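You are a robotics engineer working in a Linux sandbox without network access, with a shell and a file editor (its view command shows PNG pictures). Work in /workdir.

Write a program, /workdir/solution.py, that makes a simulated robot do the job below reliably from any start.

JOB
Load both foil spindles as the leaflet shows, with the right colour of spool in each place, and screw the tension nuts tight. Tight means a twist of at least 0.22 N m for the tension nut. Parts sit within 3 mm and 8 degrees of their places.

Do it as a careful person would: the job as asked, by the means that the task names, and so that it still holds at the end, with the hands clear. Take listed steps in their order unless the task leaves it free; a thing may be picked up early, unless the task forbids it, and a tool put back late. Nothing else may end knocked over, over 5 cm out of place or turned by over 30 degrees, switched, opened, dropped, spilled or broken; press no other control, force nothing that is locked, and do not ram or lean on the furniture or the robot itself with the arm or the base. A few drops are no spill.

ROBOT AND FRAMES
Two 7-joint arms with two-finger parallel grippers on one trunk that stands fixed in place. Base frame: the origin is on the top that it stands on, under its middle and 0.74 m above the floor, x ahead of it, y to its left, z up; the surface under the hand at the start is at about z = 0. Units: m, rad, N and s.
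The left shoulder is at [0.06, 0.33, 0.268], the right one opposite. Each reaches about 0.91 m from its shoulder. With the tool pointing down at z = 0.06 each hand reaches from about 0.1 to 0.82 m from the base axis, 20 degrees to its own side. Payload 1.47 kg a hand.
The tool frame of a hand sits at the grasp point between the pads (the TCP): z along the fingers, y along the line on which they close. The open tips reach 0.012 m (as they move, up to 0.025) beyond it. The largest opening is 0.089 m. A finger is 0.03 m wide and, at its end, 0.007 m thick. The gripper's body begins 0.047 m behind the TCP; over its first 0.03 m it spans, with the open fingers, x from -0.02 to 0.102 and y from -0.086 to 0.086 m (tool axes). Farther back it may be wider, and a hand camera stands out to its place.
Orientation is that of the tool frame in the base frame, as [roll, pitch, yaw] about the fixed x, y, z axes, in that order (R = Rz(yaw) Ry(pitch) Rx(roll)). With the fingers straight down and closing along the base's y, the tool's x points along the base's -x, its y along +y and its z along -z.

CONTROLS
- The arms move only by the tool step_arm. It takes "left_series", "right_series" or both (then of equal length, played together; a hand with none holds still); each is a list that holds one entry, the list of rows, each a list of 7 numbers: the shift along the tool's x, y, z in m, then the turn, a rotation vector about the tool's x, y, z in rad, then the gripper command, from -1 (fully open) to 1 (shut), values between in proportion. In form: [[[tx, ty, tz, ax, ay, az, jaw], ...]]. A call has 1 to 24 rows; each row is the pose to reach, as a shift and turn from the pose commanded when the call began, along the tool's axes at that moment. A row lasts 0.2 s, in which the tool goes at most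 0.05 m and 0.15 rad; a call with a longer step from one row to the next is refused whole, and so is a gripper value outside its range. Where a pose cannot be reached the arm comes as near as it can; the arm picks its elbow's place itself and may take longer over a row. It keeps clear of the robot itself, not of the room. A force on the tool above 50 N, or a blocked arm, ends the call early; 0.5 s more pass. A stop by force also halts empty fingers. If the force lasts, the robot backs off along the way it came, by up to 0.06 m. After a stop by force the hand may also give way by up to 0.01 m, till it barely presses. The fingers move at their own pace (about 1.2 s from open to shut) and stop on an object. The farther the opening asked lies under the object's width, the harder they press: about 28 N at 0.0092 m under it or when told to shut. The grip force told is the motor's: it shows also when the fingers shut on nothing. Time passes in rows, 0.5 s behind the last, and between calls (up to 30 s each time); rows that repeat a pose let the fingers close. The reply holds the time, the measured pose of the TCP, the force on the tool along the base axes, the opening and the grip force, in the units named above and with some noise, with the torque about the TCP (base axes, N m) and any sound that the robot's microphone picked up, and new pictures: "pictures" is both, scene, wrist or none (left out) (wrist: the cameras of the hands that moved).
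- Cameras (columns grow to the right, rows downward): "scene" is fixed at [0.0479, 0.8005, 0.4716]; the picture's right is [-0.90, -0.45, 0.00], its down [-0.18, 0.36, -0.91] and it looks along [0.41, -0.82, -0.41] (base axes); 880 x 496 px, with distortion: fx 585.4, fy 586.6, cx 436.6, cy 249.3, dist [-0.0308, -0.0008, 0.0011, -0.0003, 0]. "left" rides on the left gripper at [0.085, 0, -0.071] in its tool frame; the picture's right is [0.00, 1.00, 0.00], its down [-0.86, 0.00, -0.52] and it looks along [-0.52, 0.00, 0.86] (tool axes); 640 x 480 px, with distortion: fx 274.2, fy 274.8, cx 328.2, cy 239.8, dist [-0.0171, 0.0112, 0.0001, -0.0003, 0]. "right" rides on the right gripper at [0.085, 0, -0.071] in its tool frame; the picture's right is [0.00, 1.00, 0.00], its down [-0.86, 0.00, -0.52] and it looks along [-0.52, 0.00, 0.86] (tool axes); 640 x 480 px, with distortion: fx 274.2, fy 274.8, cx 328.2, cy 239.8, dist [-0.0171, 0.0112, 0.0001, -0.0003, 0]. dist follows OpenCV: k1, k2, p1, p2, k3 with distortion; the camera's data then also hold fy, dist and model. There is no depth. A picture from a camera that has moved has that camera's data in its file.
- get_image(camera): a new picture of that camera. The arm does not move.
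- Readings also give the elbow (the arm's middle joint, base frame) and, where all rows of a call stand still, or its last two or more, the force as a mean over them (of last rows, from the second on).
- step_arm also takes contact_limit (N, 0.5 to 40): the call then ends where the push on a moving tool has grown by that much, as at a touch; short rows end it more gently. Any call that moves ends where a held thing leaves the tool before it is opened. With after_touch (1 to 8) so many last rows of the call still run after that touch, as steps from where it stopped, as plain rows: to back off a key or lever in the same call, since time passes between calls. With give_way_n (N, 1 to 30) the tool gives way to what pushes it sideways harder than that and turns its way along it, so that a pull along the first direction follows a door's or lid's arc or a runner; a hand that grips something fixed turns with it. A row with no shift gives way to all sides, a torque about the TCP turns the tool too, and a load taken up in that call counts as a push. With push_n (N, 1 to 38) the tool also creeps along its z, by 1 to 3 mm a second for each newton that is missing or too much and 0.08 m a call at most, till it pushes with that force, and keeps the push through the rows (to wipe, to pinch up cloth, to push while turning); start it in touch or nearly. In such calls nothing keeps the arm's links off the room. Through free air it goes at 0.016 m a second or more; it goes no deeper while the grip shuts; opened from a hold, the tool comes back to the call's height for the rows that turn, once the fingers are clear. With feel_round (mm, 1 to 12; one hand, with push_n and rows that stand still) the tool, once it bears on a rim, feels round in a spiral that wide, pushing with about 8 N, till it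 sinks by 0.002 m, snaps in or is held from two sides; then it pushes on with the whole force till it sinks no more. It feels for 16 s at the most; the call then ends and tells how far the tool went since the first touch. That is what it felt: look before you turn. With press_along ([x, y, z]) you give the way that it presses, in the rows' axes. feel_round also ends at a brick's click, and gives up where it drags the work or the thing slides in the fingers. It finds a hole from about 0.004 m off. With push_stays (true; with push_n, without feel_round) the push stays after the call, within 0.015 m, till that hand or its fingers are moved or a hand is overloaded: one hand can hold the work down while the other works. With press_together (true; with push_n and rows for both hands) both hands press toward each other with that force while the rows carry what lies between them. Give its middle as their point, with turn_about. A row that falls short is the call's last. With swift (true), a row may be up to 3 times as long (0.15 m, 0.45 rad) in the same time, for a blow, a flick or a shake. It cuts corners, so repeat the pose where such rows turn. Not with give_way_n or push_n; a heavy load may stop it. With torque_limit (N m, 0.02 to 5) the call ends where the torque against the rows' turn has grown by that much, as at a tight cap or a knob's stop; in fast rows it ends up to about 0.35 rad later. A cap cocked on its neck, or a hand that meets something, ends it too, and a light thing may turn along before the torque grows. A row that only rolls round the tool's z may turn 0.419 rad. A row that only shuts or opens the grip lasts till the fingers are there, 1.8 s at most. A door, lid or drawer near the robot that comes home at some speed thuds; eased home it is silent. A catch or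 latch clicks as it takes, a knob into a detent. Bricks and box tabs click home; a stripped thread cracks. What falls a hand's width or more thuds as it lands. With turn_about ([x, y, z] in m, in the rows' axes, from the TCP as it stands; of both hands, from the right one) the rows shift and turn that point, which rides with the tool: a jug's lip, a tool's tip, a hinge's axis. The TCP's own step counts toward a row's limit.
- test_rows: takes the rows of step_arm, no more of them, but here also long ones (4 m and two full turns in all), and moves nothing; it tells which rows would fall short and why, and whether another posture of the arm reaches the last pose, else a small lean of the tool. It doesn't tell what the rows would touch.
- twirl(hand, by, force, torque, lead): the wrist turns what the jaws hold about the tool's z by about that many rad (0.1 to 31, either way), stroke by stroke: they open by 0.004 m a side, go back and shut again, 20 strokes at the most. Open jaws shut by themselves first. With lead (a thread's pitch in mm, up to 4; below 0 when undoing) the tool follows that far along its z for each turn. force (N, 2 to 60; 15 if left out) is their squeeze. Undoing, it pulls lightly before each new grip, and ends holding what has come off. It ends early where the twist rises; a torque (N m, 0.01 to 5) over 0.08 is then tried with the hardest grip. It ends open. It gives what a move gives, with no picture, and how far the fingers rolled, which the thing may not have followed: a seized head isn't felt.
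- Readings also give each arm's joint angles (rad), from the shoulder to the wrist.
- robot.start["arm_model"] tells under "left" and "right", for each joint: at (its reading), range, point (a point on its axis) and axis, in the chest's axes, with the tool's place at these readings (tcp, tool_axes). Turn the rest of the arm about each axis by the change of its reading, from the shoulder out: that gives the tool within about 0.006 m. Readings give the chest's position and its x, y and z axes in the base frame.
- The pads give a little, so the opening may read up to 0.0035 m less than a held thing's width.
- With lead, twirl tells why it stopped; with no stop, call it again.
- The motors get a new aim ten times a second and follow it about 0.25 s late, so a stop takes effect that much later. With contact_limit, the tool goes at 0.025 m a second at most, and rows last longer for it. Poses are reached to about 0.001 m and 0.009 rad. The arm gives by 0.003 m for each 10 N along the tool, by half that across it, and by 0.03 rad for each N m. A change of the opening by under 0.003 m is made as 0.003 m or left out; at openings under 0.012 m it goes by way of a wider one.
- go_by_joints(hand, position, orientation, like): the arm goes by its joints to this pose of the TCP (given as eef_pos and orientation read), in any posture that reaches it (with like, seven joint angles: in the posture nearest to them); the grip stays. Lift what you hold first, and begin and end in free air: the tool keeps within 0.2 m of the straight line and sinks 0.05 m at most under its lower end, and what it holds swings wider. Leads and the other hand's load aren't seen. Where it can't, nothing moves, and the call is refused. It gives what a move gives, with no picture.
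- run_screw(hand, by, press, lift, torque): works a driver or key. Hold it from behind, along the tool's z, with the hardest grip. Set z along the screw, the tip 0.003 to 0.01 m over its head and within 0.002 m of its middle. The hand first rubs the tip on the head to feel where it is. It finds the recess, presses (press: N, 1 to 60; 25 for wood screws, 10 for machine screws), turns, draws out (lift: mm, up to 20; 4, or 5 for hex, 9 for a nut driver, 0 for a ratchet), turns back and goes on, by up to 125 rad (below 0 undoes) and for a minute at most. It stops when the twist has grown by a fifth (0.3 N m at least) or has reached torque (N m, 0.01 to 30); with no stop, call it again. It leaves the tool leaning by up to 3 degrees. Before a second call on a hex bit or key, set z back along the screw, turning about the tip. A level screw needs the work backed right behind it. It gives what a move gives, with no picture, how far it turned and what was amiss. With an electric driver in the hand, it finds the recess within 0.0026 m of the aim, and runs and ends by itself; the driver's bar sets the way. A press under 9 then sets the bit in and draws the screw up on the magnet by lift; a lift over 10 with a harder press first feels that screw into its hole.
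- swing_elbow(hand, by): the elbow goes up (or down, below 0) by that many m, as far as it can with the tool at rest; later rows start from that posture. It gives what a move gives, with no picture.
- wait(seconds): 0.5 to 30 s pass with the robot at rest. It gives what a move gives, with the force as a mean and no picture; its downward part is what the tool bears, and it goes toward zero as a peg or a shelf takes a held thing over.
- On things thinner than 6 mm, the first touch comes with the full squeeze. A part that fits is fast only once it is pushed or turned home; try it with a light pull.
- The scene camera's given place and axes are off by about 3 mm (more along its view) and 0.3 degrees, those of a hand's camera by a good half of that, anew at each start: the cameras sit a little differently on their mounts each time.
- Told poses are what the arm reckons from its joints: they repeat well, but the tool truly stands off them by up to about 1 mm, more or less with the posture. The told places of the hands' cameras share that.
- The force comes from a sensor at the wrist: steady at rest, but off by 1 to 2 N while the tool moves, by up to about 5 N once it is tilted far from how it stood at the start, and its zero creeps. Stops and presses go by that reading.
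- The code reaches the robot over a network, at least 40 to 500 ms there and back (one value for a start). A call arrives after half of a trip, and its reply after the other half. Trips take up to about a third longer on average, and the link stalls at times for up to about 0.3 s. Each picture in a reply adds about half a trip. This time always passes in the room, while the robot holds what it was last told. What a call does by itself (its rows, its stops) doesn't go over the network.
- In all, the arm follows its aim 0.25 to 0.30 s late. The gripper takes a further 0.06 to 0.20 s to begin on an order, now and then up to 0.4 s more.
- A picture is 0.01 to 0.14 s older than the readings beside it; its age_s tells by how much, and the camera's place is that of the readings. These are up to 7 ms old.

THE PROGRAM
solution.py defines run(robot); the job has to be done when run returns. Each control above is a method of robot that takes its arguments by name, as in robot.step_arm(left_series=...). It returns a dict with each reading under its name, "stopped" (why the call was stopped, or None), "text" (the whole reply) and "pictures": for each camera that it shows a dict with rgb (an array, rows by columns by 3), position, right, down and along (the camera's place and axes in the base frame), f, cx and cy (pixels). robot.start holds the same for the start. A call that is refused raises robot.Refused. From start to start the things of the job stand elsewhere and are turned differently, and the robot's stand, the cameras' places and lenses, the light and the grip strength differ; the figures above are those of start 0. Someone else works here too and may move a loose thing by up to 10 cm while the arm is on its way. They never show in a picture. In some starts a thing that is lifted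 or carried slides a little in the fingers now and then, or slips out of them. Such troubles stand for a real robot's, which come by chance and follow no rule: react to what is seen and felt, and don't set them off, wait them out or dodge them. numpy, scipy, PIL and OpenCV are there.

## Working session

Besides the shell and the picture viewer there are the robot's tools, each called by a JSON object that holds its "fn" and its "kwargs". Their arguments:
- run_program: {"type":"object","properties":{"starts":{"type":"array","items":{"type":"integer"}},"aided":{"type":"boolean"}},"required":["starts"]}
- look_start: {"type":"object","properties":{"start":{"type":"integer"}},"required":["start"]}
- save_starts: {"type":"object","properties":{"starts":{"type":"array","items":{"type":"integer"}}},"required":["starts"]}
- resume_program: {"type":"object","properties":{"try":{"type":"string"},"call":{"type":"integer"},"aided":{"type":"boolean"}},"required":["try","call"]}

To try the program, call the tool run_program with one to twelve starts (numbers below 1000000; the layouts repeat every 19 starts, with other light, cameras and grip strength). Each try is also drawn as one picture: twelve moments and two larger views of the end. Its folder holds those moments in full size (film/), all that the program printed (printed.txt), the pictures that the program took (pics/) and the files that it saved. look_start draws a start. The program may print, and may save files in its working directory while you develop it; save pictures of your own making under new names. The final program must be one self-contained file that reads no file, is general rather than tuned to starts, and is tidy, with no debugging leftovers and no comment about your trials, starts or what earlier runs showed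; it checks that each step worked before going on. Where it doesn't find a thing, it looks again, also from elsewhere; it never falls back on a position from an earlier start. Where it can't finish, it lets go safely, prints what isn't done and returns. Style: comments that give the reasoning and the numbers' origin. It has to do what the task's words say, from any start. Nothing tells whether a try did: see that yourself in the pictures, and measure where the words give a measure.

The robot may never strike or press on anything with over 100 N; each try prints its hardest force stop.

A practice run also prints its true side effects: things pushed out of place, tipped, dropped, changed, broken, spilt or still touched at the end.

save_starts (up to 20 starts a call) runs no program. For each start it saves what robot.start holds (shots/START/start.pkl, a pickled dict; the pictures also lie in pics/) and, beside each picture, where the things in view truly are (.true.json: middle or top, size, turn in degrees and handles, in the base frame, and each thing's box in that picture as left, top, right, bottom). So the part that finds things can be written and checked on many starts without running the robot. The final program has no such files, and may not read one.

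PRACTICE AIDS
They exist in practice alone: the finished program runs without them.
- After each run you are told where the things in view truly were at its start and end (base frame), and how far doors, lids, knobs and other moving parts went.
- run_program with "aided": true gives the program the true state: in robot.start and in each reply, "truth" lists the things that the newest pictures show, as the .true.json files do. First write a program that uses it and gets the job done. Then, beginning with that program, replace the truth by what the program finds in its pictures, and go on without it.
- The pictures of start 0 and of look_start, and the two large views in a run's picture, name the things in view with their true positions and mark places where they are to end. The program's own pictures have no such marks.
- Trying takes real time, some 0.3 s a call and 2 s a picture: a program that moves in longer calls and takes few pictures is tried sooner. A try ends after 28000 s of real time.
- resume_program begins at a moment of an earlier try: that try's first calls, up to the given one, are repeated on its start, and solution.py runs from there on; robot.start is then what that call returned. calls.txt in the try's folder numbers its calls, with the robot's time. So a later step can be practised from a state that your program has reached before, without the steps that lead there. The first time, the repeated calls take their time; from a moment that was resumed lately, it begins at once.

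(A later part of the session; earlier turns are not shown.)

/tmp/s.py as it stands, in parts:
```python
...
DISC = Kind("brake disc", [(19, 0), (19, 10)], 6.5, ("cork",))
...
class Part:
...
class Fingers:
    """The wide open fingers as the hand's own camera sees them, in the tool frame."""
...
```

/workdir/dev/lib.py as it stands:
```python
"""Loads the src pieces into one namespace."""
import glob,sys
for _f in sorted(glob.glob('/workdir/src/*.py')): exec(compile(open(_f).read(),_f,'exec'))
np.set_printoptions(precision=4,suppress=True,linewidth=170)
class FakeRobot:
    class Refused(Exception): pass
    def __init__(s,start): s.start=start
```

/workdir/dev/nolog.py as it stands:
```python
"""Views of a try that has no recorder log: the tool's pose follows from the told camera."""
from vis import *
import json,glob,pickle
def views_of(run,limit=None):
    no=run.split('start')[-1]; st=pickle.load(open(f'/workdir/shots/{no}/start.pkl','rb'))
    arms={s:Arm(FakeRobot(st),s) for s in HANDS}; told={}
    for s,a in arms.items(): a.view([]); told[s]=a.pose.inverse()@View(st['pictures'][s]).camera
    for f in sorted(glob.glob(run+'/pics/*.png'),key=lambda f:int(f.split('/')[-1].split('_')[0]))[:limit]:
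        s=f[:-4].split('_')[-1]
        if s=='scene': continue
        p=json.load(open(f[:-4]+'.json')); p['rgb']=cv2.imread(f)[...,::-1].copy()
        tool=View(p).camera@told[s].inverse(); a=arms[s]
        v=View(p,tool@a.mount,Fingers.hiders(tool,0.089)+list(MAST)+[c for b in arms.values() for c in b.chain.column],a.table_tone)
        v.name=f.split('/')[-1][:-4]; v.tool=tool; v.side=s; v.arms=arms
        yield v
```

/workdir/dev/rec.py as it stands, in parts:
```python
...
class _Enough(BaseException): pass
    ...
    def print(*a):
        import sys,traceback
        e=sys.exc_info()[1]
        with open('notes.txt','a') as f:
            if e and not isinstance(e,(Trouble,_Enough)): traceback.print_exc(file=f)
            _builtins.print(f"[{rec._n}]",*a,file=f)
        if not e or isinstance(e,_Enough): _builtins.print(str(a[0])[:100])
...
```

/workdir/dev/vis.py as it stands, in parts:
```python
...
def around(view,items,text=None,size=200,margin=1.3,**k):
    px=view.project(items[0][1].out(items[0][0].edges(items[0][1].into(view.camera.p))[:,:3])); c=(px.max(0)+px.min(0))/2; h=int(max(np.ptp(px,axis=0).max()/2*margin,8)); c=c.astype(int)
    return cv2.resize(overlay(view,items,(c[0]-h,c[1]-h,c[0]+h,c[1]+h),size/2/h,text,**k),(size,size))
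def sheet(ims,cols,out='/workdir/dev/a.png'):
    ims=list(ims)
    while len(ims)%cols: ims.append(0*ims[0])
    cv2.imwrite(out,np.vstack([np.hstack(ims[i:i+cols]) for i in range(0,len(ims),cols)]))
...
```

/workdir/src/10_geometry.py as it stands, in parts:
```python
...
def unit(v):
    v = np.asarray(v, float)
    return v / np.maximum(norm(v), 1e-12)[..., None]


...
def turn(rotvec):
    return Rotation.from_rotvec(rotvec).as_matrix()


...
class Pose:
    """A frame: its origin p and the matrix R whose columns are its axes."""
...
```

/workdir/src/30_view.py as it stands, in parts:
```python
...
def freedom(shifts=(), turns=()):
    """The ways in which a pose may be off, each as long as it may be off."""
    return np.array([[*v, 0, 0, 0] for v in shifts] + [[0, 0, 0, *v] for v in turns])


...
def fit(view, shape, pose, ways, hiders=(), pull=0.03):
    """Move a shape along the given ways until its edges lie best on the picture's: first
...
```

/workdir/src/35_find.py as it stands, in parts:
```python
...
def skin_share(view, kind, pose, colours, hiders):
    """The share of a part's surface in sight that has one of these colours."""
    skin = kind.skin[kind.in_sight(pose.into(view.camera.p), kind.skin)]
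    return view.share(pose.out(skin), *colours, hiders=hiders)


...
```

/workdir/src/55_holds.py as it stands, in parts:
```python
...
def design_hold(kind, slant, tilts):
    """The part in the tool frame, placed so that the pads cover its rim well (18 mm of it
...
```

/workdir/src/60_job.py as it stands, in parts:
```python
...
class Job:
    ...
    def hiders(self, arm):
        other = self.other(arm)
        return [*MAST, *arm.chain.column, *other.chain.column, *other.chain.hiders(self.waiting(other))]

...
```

```bash
cd /workdir/dev && ls ../runs/031_start461593/pics/*.png | sed 's/.*\///' | tr '\n' ' '; cat > t94.py <<'E'
from nolog import *
run='/workdir/runs/031_start461593'
held=design_hold(DISC,np.radians(-43),(0,0)); ims=[]
for v in views_of(run):
    n=int(v.name[:3])
    if v.side!='right' or not 60<n<240 or v.tool.p[2]<0.1: continue
    v.hiders=Fingers.hiders(v.tool,0.037)
    pose=v.tool@held.pose; x,y,z=v.tool.R.T
    across = unit(np.cross(y, pose.p - v.camera.p))
    m=fit(v,DISC,pose,freedom([0.002*across,0.0007*y])); S=[]
    for sw in np.radians([0,30,-30,60,-60,90]):
        S.append(fit(v,DISC,Pose(pose.p,turn(sw*y)@pose.R),freedom([0.012*x,0.0007*y,0.012*z],[0.35*y])))
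    b=max(S,key=lambda s:s.score)
    print(v.name,round(np.degrees(np.arcsin(v.tool.R[2,0]))),round(m.score,2),[(round(s.score,2),round(np.degrees(Part(DISC,s.pose).tilt)),round(skin_share(v,DISC,s.pose,DISC.colours,()),2)) for s in S])
    ims.append(around(v,[(DISC,b.pose)],v.name,size=260,margin=1.8))
sheet(ims,5)
E
python3 t94.py
```

```text
000_left.png 000_right.png 000_scene.png 002_right.png 005_right.png 008_right.png 012_right.png 016_left.png 022_right.png 028_right.png 040_left.png 043_left.png 050_left.png 056_left.png 066_right.png 068_right.png 077_right.png 094_right.png 107_right.png 121_right.png 134_right.png 151_right.png 165_right.png 178_right.png 191_right.png 200_right.png 212_right.png 233_right.png 241_right.png 245_right.png 247_right.png 251_left.png 253_left.png 258_right.png 263_left.png 268_right.png 270_right.png 272_right.png 279_right.png 287_left.png 292_right.png 298_left.png 301_left.png 307_right.png 309_right.png 312_right.png 316_right.png 318_right.png 319_right.png 323_right.png 327_right.png 329_right.png 330_right.png 337_right.png 340_right.png 342_right.png 343_right.png 347_right.png 349_right.png 352_right.png 355_right.png 356_right.png 360_right.png 364_right.png 366_right.png 367_right.png 077_right -43 0.36 [(0.66, 1, 0.57), (0.44, 10, 0.65), (0.36, 7, 0.3), (0.16, 49, 0.27), (0.13, 44, 0.2), (0.12, 92, 0.24)]
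094_right -44 0.06 [(0.17, 8, 0.4), (0.26, 65, 0.29), (0.74, 73, 0.19), (0.66, 87, 0.22), (0.74, 74, 0.2), (0.72, 98, 0.26)]
107_right -44 0.04 [(0.17, 9, 0.14), (0.33, 65, 0.09), (0.73, 73, 0.1), (0.67, 87, 0.12), (0.74, 74, 0.11), (0.71, 95, 0.16)]
121_right -44 0.06 [(0.18, 9, 0.06), (0.32, 64, 0.06), (0.73, 73, 0.03), (0.67, 87, 0.03), (0.74, 74, 0.03), (0.71, 95, 0.03)]
134_right -44 0.04 [(0.17, 9, 0.4), (0.32, 64, 0.26), (0.73, 73, 0.22), (0.67, 87, 0.25), (0.74, 74, 0.24), (0.71, 95, 0.32)]
151_right -44 0.04 [(0.17, 9, 0.17), (0.33, 64, 0.17), (0.76, 74, 0.14), (0.67, 87, 0.14), (0.76, 74, 0.14), (0.7, 96, 0.19)]
165_right -44 0.04 [(0.16, 8, 0.19), (0.28, 63, 0.23), (0.74, 73, 0.14), (0.66, 87, 0.18), (0.75, 75, 0.15), (0.7, 95, 0.21)]
178_right -44 0.04 [(0.16, 8, 0.28), (0.34, 65, 0.24), (0.73, 73, 0.18), (0.66, 87, 0.21), (0.74, 74, 0.19), (0.7, 95, 0.26)]
191_right -44 0.03 [(0.17, 9, 0.14), (0.29, 64, 0.09), (0.74, 74, 0.05), (0.67, 87, 0.07), (0.75, 74, 0.05), (0.7, 96, 0.08)]
200_right -44 0.06 [(0.19, 9, 0.0), (0.19, 13, 0.0), (0.75, 74, 0.0), (0.67, 87, 0.0), (0.75, 74, 0.0), (0.71, 96, 0.0)]
212_right -44 0.04 [(0.18, 8, 0.27), (0.28, 64, 0.21), (0.75, 74, 0.13), (0.67, 87, 0.17), (0.76, 74, 0.14), (0.71, 95, 0.21)]
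233_right -44 0.14 [(0.19, 9, 0.08), (0.14, 40, 0.0), (0.68, 74, 0.0), (0.66, 87, 0.0), (0.69, 74, 0.0), (0.66, 91, 0.0)]
```

View /workdir/dev/a.png

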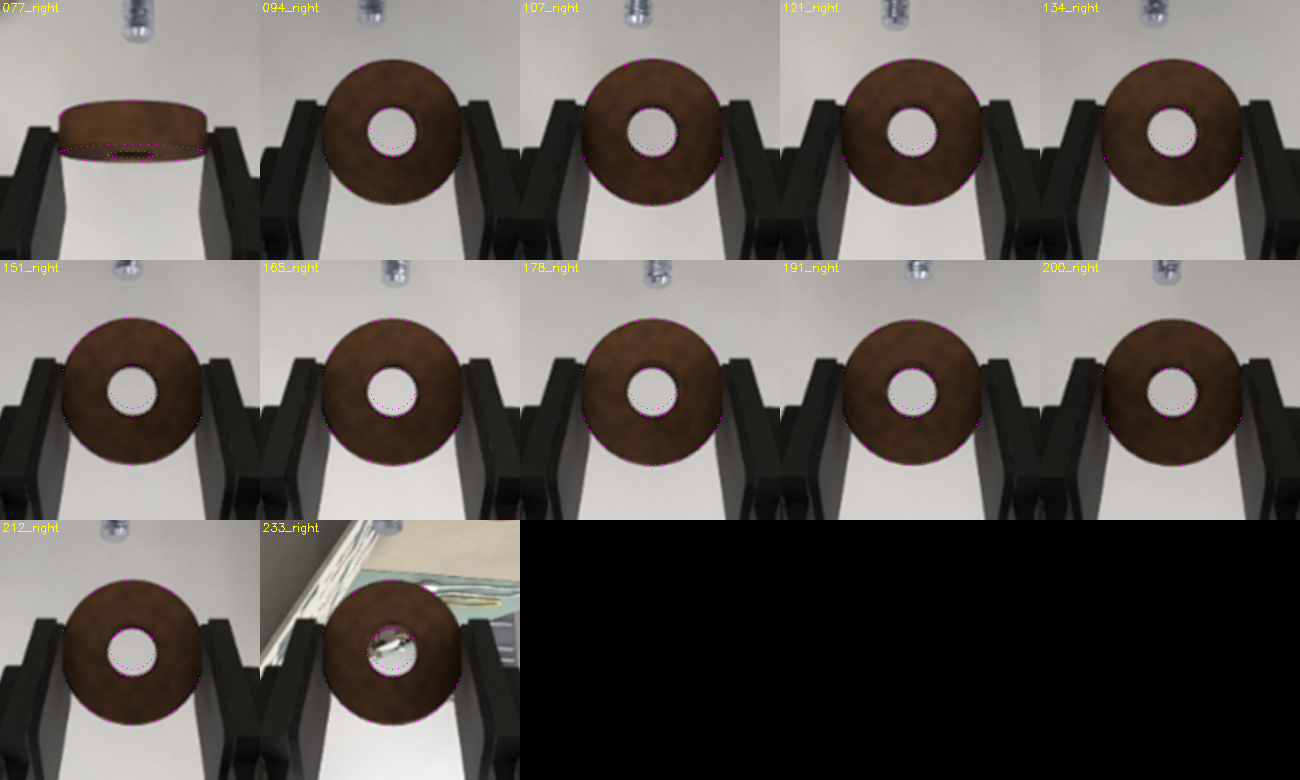

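```bash
cd /workdir/dev && python3 - <<'E'
import cv2,numpy as np
ims=[]
for n in '316 318 319 327 329 330 340 342 343 352 355 356'.split():
    im=cv2.resize(cv2.imread(f'../runs/031_start461593/pics/{n}_right.png'),(400,300),interpolation=cv2.INTER_AREA); cv2.putText(im,n,(4,16),0,0.6,(0,255,255),2); ims.append(im)
cv2.imwrite('a.png',np.vstack([np.hstack(ims[i:i+3]) for i in range(0,12,3)]))
E
cat ../runs/02[458]*/printed.txt ../runs/03[01]*/printed.txt | sed 's/^[^:]*: //; s/the [a-z]* \(disc\|cone\|spool\|spring\|nut\)/X/; s/[0-9]\+/N/' | cut -c1-60 | sort | uniq -c | sort -rn | head -30
```

```text
     51 Both spindles are loaded and tight.
     40 the left arm did not reach its posture
     32 X is not as it was seen before
     24 X is not in the fingers
     21 no way to take X
     20 X is no longer between the fingers
     19 no gold spool is to be seen
     15 X is not to be seen in its place
     13 no free way for the left arm
     11 X sticks N mm over its seat
      4 no free way for the right arm
      4 X needs another grip
      3 the way down for X is not free
      2 the fingers met something over X
      1 stopped (right hand): the force on the tool passed its limit
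      1 putting X on the right spindle; putting the tension spring o
      1 putting X on the right spindle; putting the end cone on the 
      1 putting X on the left spindle; putting the brake disc on the
      1 putting X on the left spindle; putting the blue spool on the
      1 no brake disc is to be seen
```

View /workdir/dev/a.png

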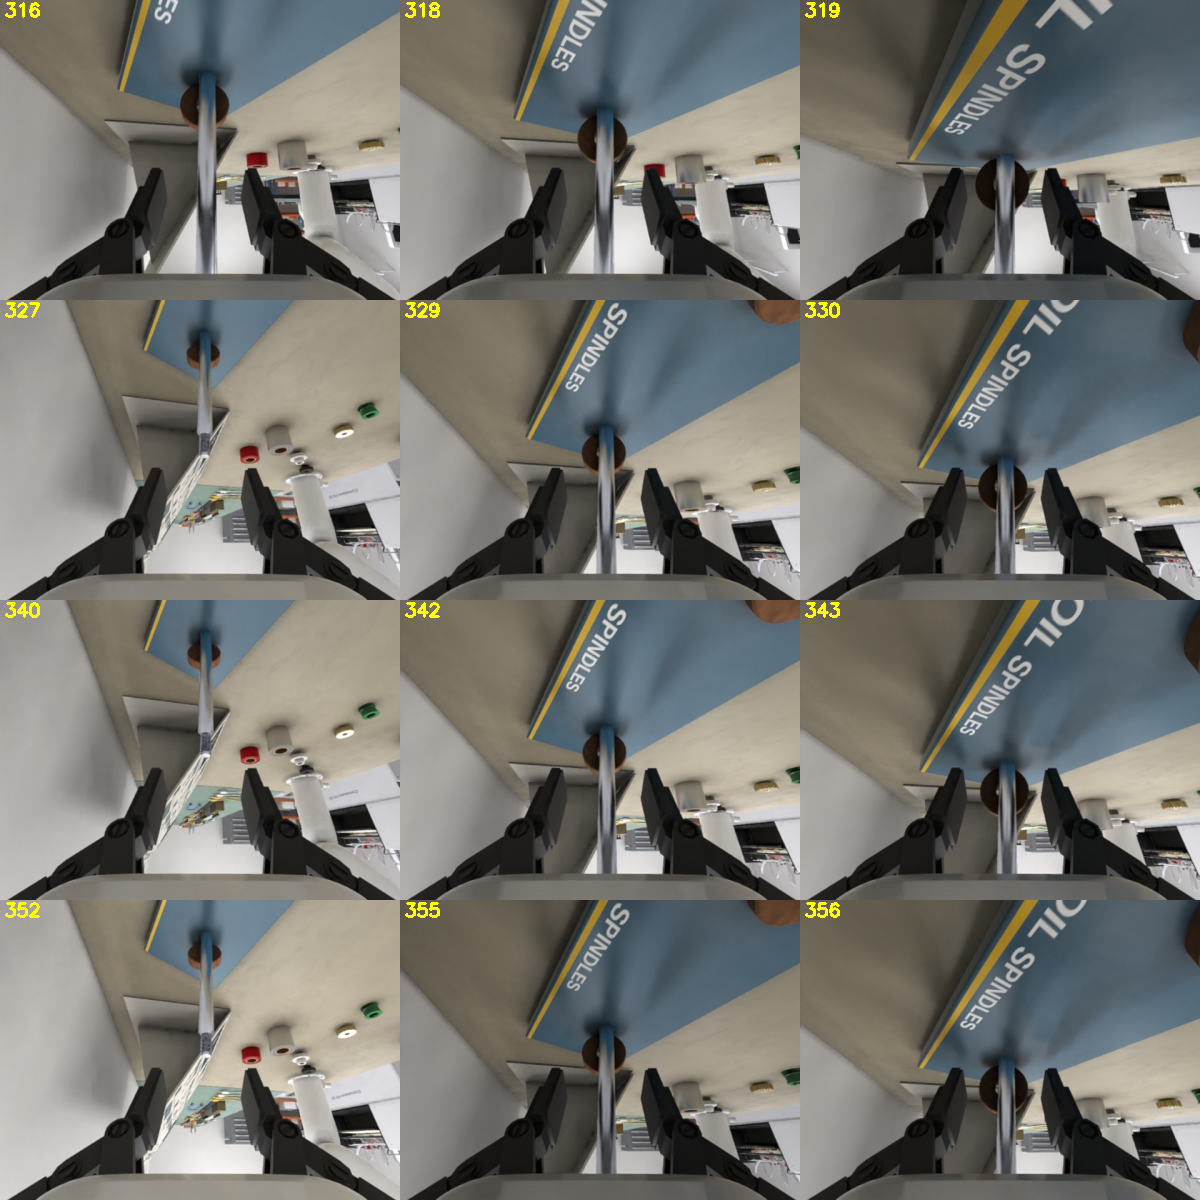

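```bash
cd /workdir && sed -n 1,60p src/40_arm.py; echo ...; sed -n '/^class Space/,$p' src/40_arm.py
```

```text
# --------------------------------------------------------------------------------------
# The arm: kinematics, shape, and finding a free way
# --------------------------------------------------------------------------------------

MAX_OPENING = 0.089
PAD_HALF = 0.015          # half of a finger's width
JOINT_SPARE = 0.08        # near a joint's end the controller swings the elbow far out
TRAVEL_GAP = 0.024        # the hand's least clearance on a way by joints

# The robot's own camera mast (foot, bracket, pole, head), measured in pictures.
MAST = (Rod((0, 0, 0), (0, 0, 0.085), 0.052),
        Box(flat_pose(-0.02, 0, 0, 0.103), (0.096, 0.036, 0.023)),
        Rod((0, 0, 0.1), (-0.165, 0, 0.72), 0.022),
        Box(flat_pose(-0.16, 0, 0, 0.79), (0.08, 0.09, 0.09)))

# Balls that cover the links: (link, x, y, z, radius), from the shoulder with all joints
# at zero. The housings of shoulder and elbow bulge sideways, so they get pairs.
LINK_BALLS = np.array([
    *[(1, 0, side * 0.05, z, r) for side in (-1, 1) for z, r in ((0, 0.075), (0.09, 0.062))],
    (1, 0, 0, 0.19, 0.062), *[(2, 0.052, side * 0.05, 0.293, 0.068) for side in (-1, 1)],
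    (3, -0.02, 0, 0.36, 0.095), (3, -0.025, 0, 0.43, 0.055), (4, -0.025, 0, 0.48, 0.05),
    (4, -0.025, -0.03, 0.52, 0.05), (4, -0.025, -0.065, 0.57, 0.045),
    (4, -0.025, -0.06, 0.635, 0.052), (5, -0.03, 0, 0.635, 0.052),
    (5, -0.101, 0, 0.625, 0.05), (5, -0.101, 0, 0.665, 0.045), (5, -0.101, 0, 0.70, 0.043)])
UPPER_ARM, FOREARM, WRIST = range(5), (8, 9), 10    # which of these balls cover what


def fingertip(opening):
    """How far the tips reach past the TCP. The fingers swing on 55 mm links, which gives
    the stated 12 mm when open and 25 mm at most."""
    out = 0.0355 - (MAX_OPENING - opening) / 2
    return np.sqrt(0.055 ** 2 - out ** 2) - 0.030


def hand_balls(opening):
    """Balls (x, y, z, radius) in the tool frame that trace the hand at this opening.
    Sizes in mm, from the data sheet and from side views of the hand."""
    half, tip = opening / 2 / MM, fingertip(opening) / MM
    balls = []
    for side in (-1, 1):
        for x in (-12, 0, 12):
            balls += [(x, side * (half + 3.5), tip - back, 4) for back in (3.5, 10)]
        for x in (-9, 9):
            balls += [(x, side * (half + 7), tip - back, 8.5) for back in (20, 32, 44)]
        balls += [(0, side * (half + 22), tip - 52, 12), (0, side * (48 + 0.6 * half), tip - 70, 14)]
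        balls += [(-46, side * 9, z, 14) for z in (-90, -108)]            # plug box
        balls += [(x, side * 6, z, 9.5)                                   # camera
                  for x, z in ((83, -80), (94, -74), (88, -88), (99, -82))]
    for z, r in ((-67, 26), (-90, 31), (-115, 35), (-140, 39)):           # body
        balls += [(0, y * (56 - r), z, r) for y in (-1, 0, 1)]
    balls += [(x, y, -51, 6) for x in (-18, 22) for y in (-25, 0, 25)]    # its lower edges
    balls += [(0, y, -163, 15) for y in (-42, 42)]                        # wrist socket
    balls += [(40 + 10 * i, 0, -118.5 + 6.3 * i, 7) for i in range(5)]    # camera's stalk
    return np.array(balls) * MM


class Chain:
    """Kinematics of one arm, for whole arrays of postures at once."""

    def __init__(self, model, chest):
...
class Space:
    """The room that one arm has."""
    chain: Chain
    hand: np.ndarray        # balls in the tool frame
    solids: list            # of the room
    trunk: list             # the robot's own fixed solids
    other_arm: tuple        # centres and radii of its balls
    floor: float            # how high the tool should stay on its way

    def gaps(self, q):
        """The gap round each ball in each posture. The links get 15 mm less than they
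        have, since their place is only predicted; the table counts only for what lies
        behind the fingers, whose height is always set on purpose."""
        centres, radii = self.chain.balls(q, self.hand)
        links = len(LINK_BALLS)
        gap = np.min([solid.distance(centres) for solid in self.solids], 0)
        behind = np.r_[np.ones(links, bool), self.hand[:, 2] < -0.03]
        gap[:, behind] = np.minimum(gap[:, behind], centres[:, behind, 2])
        # The controller refuses to come near the robot itself, so only half of such a gap counts.
        far, far_radii = self.other_arm
        squared = norm(centres)[..., None] ** 2 + norm(far) ** 2 - 2 * centres @ far.T
        robot = [(np.sqrt(np.abs(squared)) - far_radii).min(-1), *(solid.distance(centres) for solid in self.trunk)]
        gap = np.minimum(gap, (np.min(robot, 0) + radii) / 2)
        # Wrist and hand can meet their own column and upper arm, the hand also its forearm.
        outer, tool = centres[:, WRIST:], centres[:, links:]
        gap[:, WRIST:] = np.min([gap[:, WRIST:], *(solid.distance(outer) for solid in self.chain.column),
                                 *(norm(outer - centres[:, i, None]) - radii[i] for i in UPPER_ARM)], 0)
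        gap[:, links:] = np.min([gap[:, links:], *(norm(tool - centres[:, i, None]) - radii[i] for i in FOREARM)], 0)
        gap[:, :links] -= 0.015
        return gap - radii

    def clearance(self, q):
        return self.gaps(q).min(1)

    def sweep(self, q, paths):
        """Follow a tool path (poses to go straight through) from each posture, in 20 mm
        steps. Gives the least clearance on each, or -1 where the arm can't follow."""
        corners = np.array([[pose.p for pose in path] for path in paths]).swapaxes(0, 1)
        R, least = np.array([path[0].R for path in paths]), np.inf
        steps = [np.linspace(a, b, int(norm(b - a).max() / 0.02) + 2)[1:] for a, b in zip(corners, corners[1:])]
        for p in np.concatenate([corners[:1], *steps]):
            q, fine = self.chain.follow(q, p, R)
            least = np.where(fine, np.minimum(least, self.clearance(q)), -1)
        return least

    def roll_room(self, q, sense, sink=0.0):
        """How far the tool can roll about its z from each posture, once lowered by `sink`.
        The whole arm takes part in a roll, and the camera swings round with it."""
        tool, room, free = self.chain.pose(q), np.zeros(len(q)), np.ones(len(q), bool)
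        for angle in np.arange(0, 6, 0.2):
            q, fine = self.chain.follow(q, tool.p - sink * UP, tool.R @ turn(sense * angle * UP))
            free &= (fine & (self.clearance(q) > 5 * MM)) | (angle == 0)
            room[free] = angle
        return room

    def options(self, paths, now, need, enough):
        """Ways to run one of these tool paths, as (cost, index of the path, posture at its
        start), best first. Clearance must be `need`, and is rewarded up to `enough`."""
        index, postures, costs = [], [], []
        for i, path in enumerate(paths):
            q = self.chain.postures(path[0])
            cost = self.chain.awkwardness(q) + 0.25 * np.abs(q - now).max(1)
            for _ in range(4):      # the best few postures that really differ
                if len(q) == 0 or cost.min() > 5:
                    break
                best = q[cost.argmin()]
                index.append(i)
                postures.append(best)
                costs.append(cost.min())
                other = np.abs(q - best).max(1) > 0.6
                q, cost = q[other], cost[other]
        if not index:
            return []
        least = self.sweep(np.array(postures), [paths[i] for i in index])
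        costs = np.array(costs) + 3 * np.maximum(enough - least, 0) / (enough - need)
        return [(costs[k], index[k], postures[k]) for k in np.argsort(costs) if least[k] >= need]

    def route(self, start, goal, rng):
        """Postures to pass through from start to goal: straight in joint space where that
        is free, else by two random trees that grow toward each other (RRT-connect)."""
        ends = np.array([start, goal])
        end_gaps = np.minimum(self.gaps(ends) - 2 * MM, TRAVEL_GAP / 2)
        floor = min(self.chain.pose(ends).p[:, 2].min() - 0.01, self.floor)
        # go_by_joints finds no way across a singular posture.
        agility = min(0.8 * self.chain.agility(ends).min(), 0.009)

        def allowed(q):
            # An end may lie closer to something than TRAVEL_GAP; the demand rises from there.
            away = np.abs(q[:, None] - ends).max(2, keepdims=True)
            demand = np.minimum((end_gaps + 0.05 * away).min(1), TRAVEL_GAP)
            demand[:, :len(LINK_BALLS)] = np.minimum(end_gaps.min(0), 0)[:len(LINK_BALLS)]
            return ((self.chain.pose(q).p[:, 2] > floor) & (self.chain.agility(q) > agility)
                    & (self.gaps(q) >= demand).all(1))

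        def free(a, b):
            q = np.linspace(a, b, int(np.abs(b - a).max() / 0.04) + 5)
            return allowed(q[4::8]).all() and allowed(q).all()

        def trace(tree, k):
            return [] if k is None else trace(tree, tree[k][1]) + [tree[k][0]]

        def grow(tree, aim):
            """Add a branch from the nearest node toward the aim; tells how far it got."""
            k = int(np.argmin([norm((node - aim) * [2, 2, 1.5, 1.5, 1, 1, 0.5]) for node, _ in tree]))
            for share in (1, 0.5, 0.2):
                end = tree[k][0] + share * (aim - tree[k][0])
                if free(tree[k][0], end):
                    tree.append((end, k))
                    return share
            return 0

        def tighten(way):
            """Drop each corner, or else draw it toward its neighbours as far as it goes."""
            for _ in range(2):
                for k in range(len(way) - 2, 0, -1):
                    before, corner, after = way[k - 1:k + 2]
                    if free(before, after):
                        del way[k]
                        continue
                    along = np.clip((corner - before) @ unit(after - before) / norm(after - before), 0, 1)
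                    slack = before + along * (after - before) - corner
                    way[k] = next((q for q in corner + np.outer((0.7, 0.4, 0.2), slack)
                                   if free(before, q) and free(q, after)), corner)
            return way[1:]

        if free(start, goal):
            return [goal]
        trees = [[(start, None)], [(goal, None)]]
        for boldness in np.minimum(np.arange(0.15, 3, 0.15), 1):
            # Draw near the direct way, ever wider, with a bias that lifts the hand.
            aims = start + np.clip(rng.uniform(-0.1, 1.1, (100, 1)), 0, 1) * (goal - start)
            aims += boldness * rng.normal([0, -0.4, 0, -0.3, 0, 0, 0], [0.2, 0.4, 0.4, 0.8, 0.7, 0.7, 0.7], aims.shape)
            aims = np.clip(aims, *self.chain.limits)
            for aim, (tree, facing) in product(aims[allowed(aims)][:20], (trees, trees[::-1])):
                if grow(tree, aim) and grow(facing, tree[-1][0]) == 1:
                    return tighten(trace(trees[0], -1) + trace(trees[1], -1)[-2::-1])
        return None

    def legs(self, a, b, longest):
        """Split a straight way in joint space until each piece keeps well inside what
        go_by_joints allows (0.2 m off the straight line, 0.05 m under the lower end)."""
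        p = self.chain.pose(np.linspace(a, b, 11)).p
        bulge = norm(p - np.linspace(p[0], p[-1], 11)).max()
        if bulge < 0.12 and p[:, 2].min() > p[[0, -1], 2].min() - 0.03 and np.abs(b - a).max() < longest:
            return [b]
        return self.legs(a, (a + b) / 2, longest) + self.legs((a + b) / 2, b, longest)
```

```bash
cd /workdir && cat dev/dry.py dev/dryall.sh dev/t91.py dev/inject.py
```

```text
"""Kinematic dry run of the planner on the stored rooms (no pictures)."""
import os; os.environ['OMP_NUM_THREADS']=os.environ['OPENBLAS_NUM_THREADS']='1'
import lib,pickle,time,sys,types
from vis import *
from data import *
lib.TRIES=5
import traceback,builtins
def _print(*a):
    e=sys.exc_info()[1]
    if e and not isinstance(e,Trouble): traceback.print_exc(file=sys.stdout)
    builtins.print('.....',*a)
lib.print=_print
ROOMS=pickle.load(open('rooms.pkl','rb'))
lib.fit=lib.fit_part=lambda view,kind,pose,*a,**k: Match(pose,0.6,1,100)
lib.skin_share=lambda *a,**k:0
class Sim(FakeRobot):
    def setup(s,job): s.job=job; s.state=dict(s.start); s.state['pictures']={}; s.t=0; s.turned=0; s.calls=0
    def out(s,arm,q,stopped=None):
        p=arm.chain.pose(q); h=arm.side; s.calls+=1
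        s.state.update({h+'_joint angles':q,h+'_eef_pos':p.p,h+'_orientation':Rotation.from_matrix(p.R).as_euler('xyz'),'stopped':stopped}); return dict(s.state)
    def go_by_joints(s,hand,position,orientation,like):
        arm=s.job.arms[hand=='right']; s.t+=1.5+np.abs(arm.joints-like).max()*0.7; return s.out(arm,np.array(like))
    def wait(s,seconds): s.t+=seconds; return dict(s.state)
    def step_arm(s,left_series=None,right_series=None,torque_limit=None,**kw):
        arm=s.job.arms[left_series is None]; q=arm.joints[None]; s.t+=0.9; last=0
        for row in (left_series or right_series)[0]:
            T=arm.aim@Pose(np.array(row[:3]),turn(row[3:6])); s.t+=0.2
            for _ in range(2): q,ok=arm.chain.follow(q,T.p[None],T.R[None])
            w=(1-row[6])/2*MAX_OPENING
            if w<1e-6: w=2*s.job.kind.radius
            s.state[arm.side+'_gripper_width']=w
            if torque_limit:
                s.turned+=row[5]-last; last=row[5]
                if s.turned>38.5 and row[5]>0: return s.out(arm,q[0],'the torque grew')
        return s.out(arm,q[0])
class Dry(Job):
    def look(s,arm): return types.SimpleNamespace(camera=arm.pose)
    def search(s,*a,**k): pass
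    def find_tip(s,v,sp): return s.room.foot(sp)
    def survey_from(s,arm): pass
    def load(s,seat):
        s.kind=seat.kind; s.robot.turned=0; return super().load(seat)
    def pick(s,a):
        s.note('^',a); super().pick(a)
    def thread(s,a,seat): s.note('v',a); return super().thread(a,seat)
    def approach_nut(s,*a):
        a=super().approach_nut(*a); s.note('N',a); return a
    def note(s,t,a):
        lean=np.degrees(np.arcsin((a.place@a.held.pose.inverse()).R[2,0]))
        s.line+=(f" {a.arm.side[0]}{lean:.0f}/{a.cost:.1f} " if a.cost>1.5 or abs(lean-40)>1 else a.arm.side[0]) if t=='^' else f" N{a.cost:.1f}" if t=='N' else ''
def make(n):
    d=ROOMS[n]; sim=Sim(log(d['run'])[0][2]); job=Dry(sim); sim.setup(job); room=job.room; job.line=''; job.keep=None
    room.table.box=Box(Pose(*d['table'][:2]),d['table'][2])
    room.fixtures={k:Match(Pose(*f)) for k,f in zip((Stand,Leaflet),d['fix'])}
    room.loose=[Part(KINDS[k],Pose(p,R),e) for k,p,R,e in d['parts']]
    for p in true_parts(n%19):
        if all(norm(p.pose.p-o.pose.p)>0.02 for o in room.loose):
            if p.kind is GOLD: p.kind=SILVER
            room.loose.append(p)
    def watch(v):
        if job.keep: room.loose=job.keep; job.keep=None
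    room.watch=watch; room.measure_stand=lambda v:True
    return sim,job
if __name__=='__main__':
  for n in map(int,sys.argv[1:]):
    sim,job=make(n); t=time.time(); print('==',n,n%19); job.run(); print(job.line,'| cpu %.0f sim %.0f calls %d'%(time.time()-t,sim.t,sim.calls),flush=True)
cd /workdir/dev; (python3 dry.py 20 21 22 23 24 25 26 27 28 30 > /tmp/d1 2>&1 & python3 dry.py 29 31 32 33 34 35 36 37 38 > /tmp/d2 2>&1; wait); cat /tmp/d1 /tmp/d2 | grep -v 'Both spindles' | uniq -c | sed 's/putting the //; s/ on the / /; s/ spindle:/:/; s/\.\.\.\.\. //' | cut -c6-260
"""Monte Carlo: parts that roll until they meet something."""
from dry import *
from collections import Counter
C=Counter(); rng=np.random.default_rng(int(sys.argv[1])); t0=time.time()
while time.time()-t0<float(sys.argv[2]):
    n=int(rng.choice([k for k in range(20,39) if k!=28])); sim,job=make(n); room=job.room
    for a in job.arms: job.parking[a]=job.choose_parking(a); a.reply=sim.out(a,job.parking[a]); a.aim=a.pose
    S=list(seats()); k=rng.integers(16)
    for s in S[:k+1]:
        p=next(p for p in room.loose if p.kind is s.kind); room.loose.remove(p)
        if s is not S[k]: room.stacks[s.spindle].append(Part(s.kind,Pose(room.foot(s.spindle)+s.height*UP,attitude(0,s.tilt))))
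    seat=S[k]; kind=seat.kind; lying=[t for t in kind.rests() if not upright(t)]
    tilt=rng.choice(lying) if rng.random()<0.75 else rng.choice(kind.rests()[:1 if kind.two_way else 2])
    h=rng.uniform(0,2*np.pi); at=p.pose.p+rng.random()*(room.foot(seat.spindle)-p.pose.p); at[2]=kind.depth(tilt)
    sp=job.space(job.arms[0],None); solids=[*sp.solids,*sp.trunk,*sp.chain.column]
    gap=lambda at:np.array([s.distance(Pose(at,attitude(h,tilt)).out(kind.circles[:,:3])).min() for s in solids])
    if gap(at).min()<0: continue
    while gap(at).min()>0.001: at=at+max(gap(at).min()-0.0005,0.0005)*level(h+np.pi/2)
    if room.table.box.distance(at)>0: continue
    i=gap(at).argmin(); what=['wall','plate','leaflet'][i] if i<3 else 'part' if i<len(sp.solids) else 'robot'
    part=Part(kind,Pose(at,attitude(h,tilt))); room.loose.append(part); res=''
    for _ in range(3):
        if job.plan_pick([part],seat): res+='ok'; break
        a,shift=job.plan_draw(part)
        if not a: res+='stuck'; print(n,what,kind.name,round(np.degrees(tilt)),at.round(2),res,flush=True); break
        res+='d'; part.pose=part.pose.shifted(shift)
    C[what,res]+=1
print(sorted(C.items()))

# Practice only: provoke the rare cases (a part that lands on its side, a stand that isn't where it was).
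_pick, _find_tip, _load = Job.pick, Job.find_tip, Job.load
def _luck(self):
    if not hasattr(self,'luck'):
        self.luck=np.random.default_rng(int(abs(self.robot.start['left_eef_pos'][0])*1e4))
    return self.luck
def _pick2(self, approach):
    _pick(self, approach)
    arm, kind = approach.arm, approach.held.kind
    if kind not in self.dropped and _luck(self).random() < _P_DROP*(3 if kind in (NUT,DOUBLE) else 1):
        self.dropped.add(kind)
        lean = np.arcsin(arm.aim.R[2,0])
        for a in (1.2, 1.0, 0.8, 0.6):
            goal = Pose(arm.aim.p+0.01*UP, arm.aim.R @ turn([0, (-a if lean>0.1 else a), 0]))
            q, sp, ok = arm.joints[None], self.present_space(arm), True
            for s in np.linspace(0,1,14):
                P = arm.aim.toward(goal,s); q,fine = arm.chain.follow(q,P.p[None],P.R[None]); ok &= bool(fine[0] and sp.clearance(q)[0]>0.003)
            if ok:
                arm.move(goal); break
        print('','INJECT drop', kind.name, a, ok)
        arm.set_opening(2*kind.radius+0.02); arm.set_opening(0)
        self.check_grip(arm)
def _shift(self):
    r=_luck(self); s=self.room.stand
    self.room.set_stand(Match(Pose(s.p+r.uniform(0.03,0.09)*level(r.uniform(0,6.3)), turns_about(UP,r.uniform(-.2,.2))@s.R),*[getattr(self.room.fixtures[Stand],k) for k in('score','seen','length')]))
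def _find_tip2(self, view, spindle):
    if 'early' not in self.moves and _luck(self).random()<_P_MOVE:
        self.moves.add('early'); _shift(self); print('','INJECT stand early')
    tip=_find_tip(self,view,spindle)
    return tip
Job.dropped, Job.moves = set(), set()
Job.pick, Job.find_tip = _pick2, _find_tip2
```

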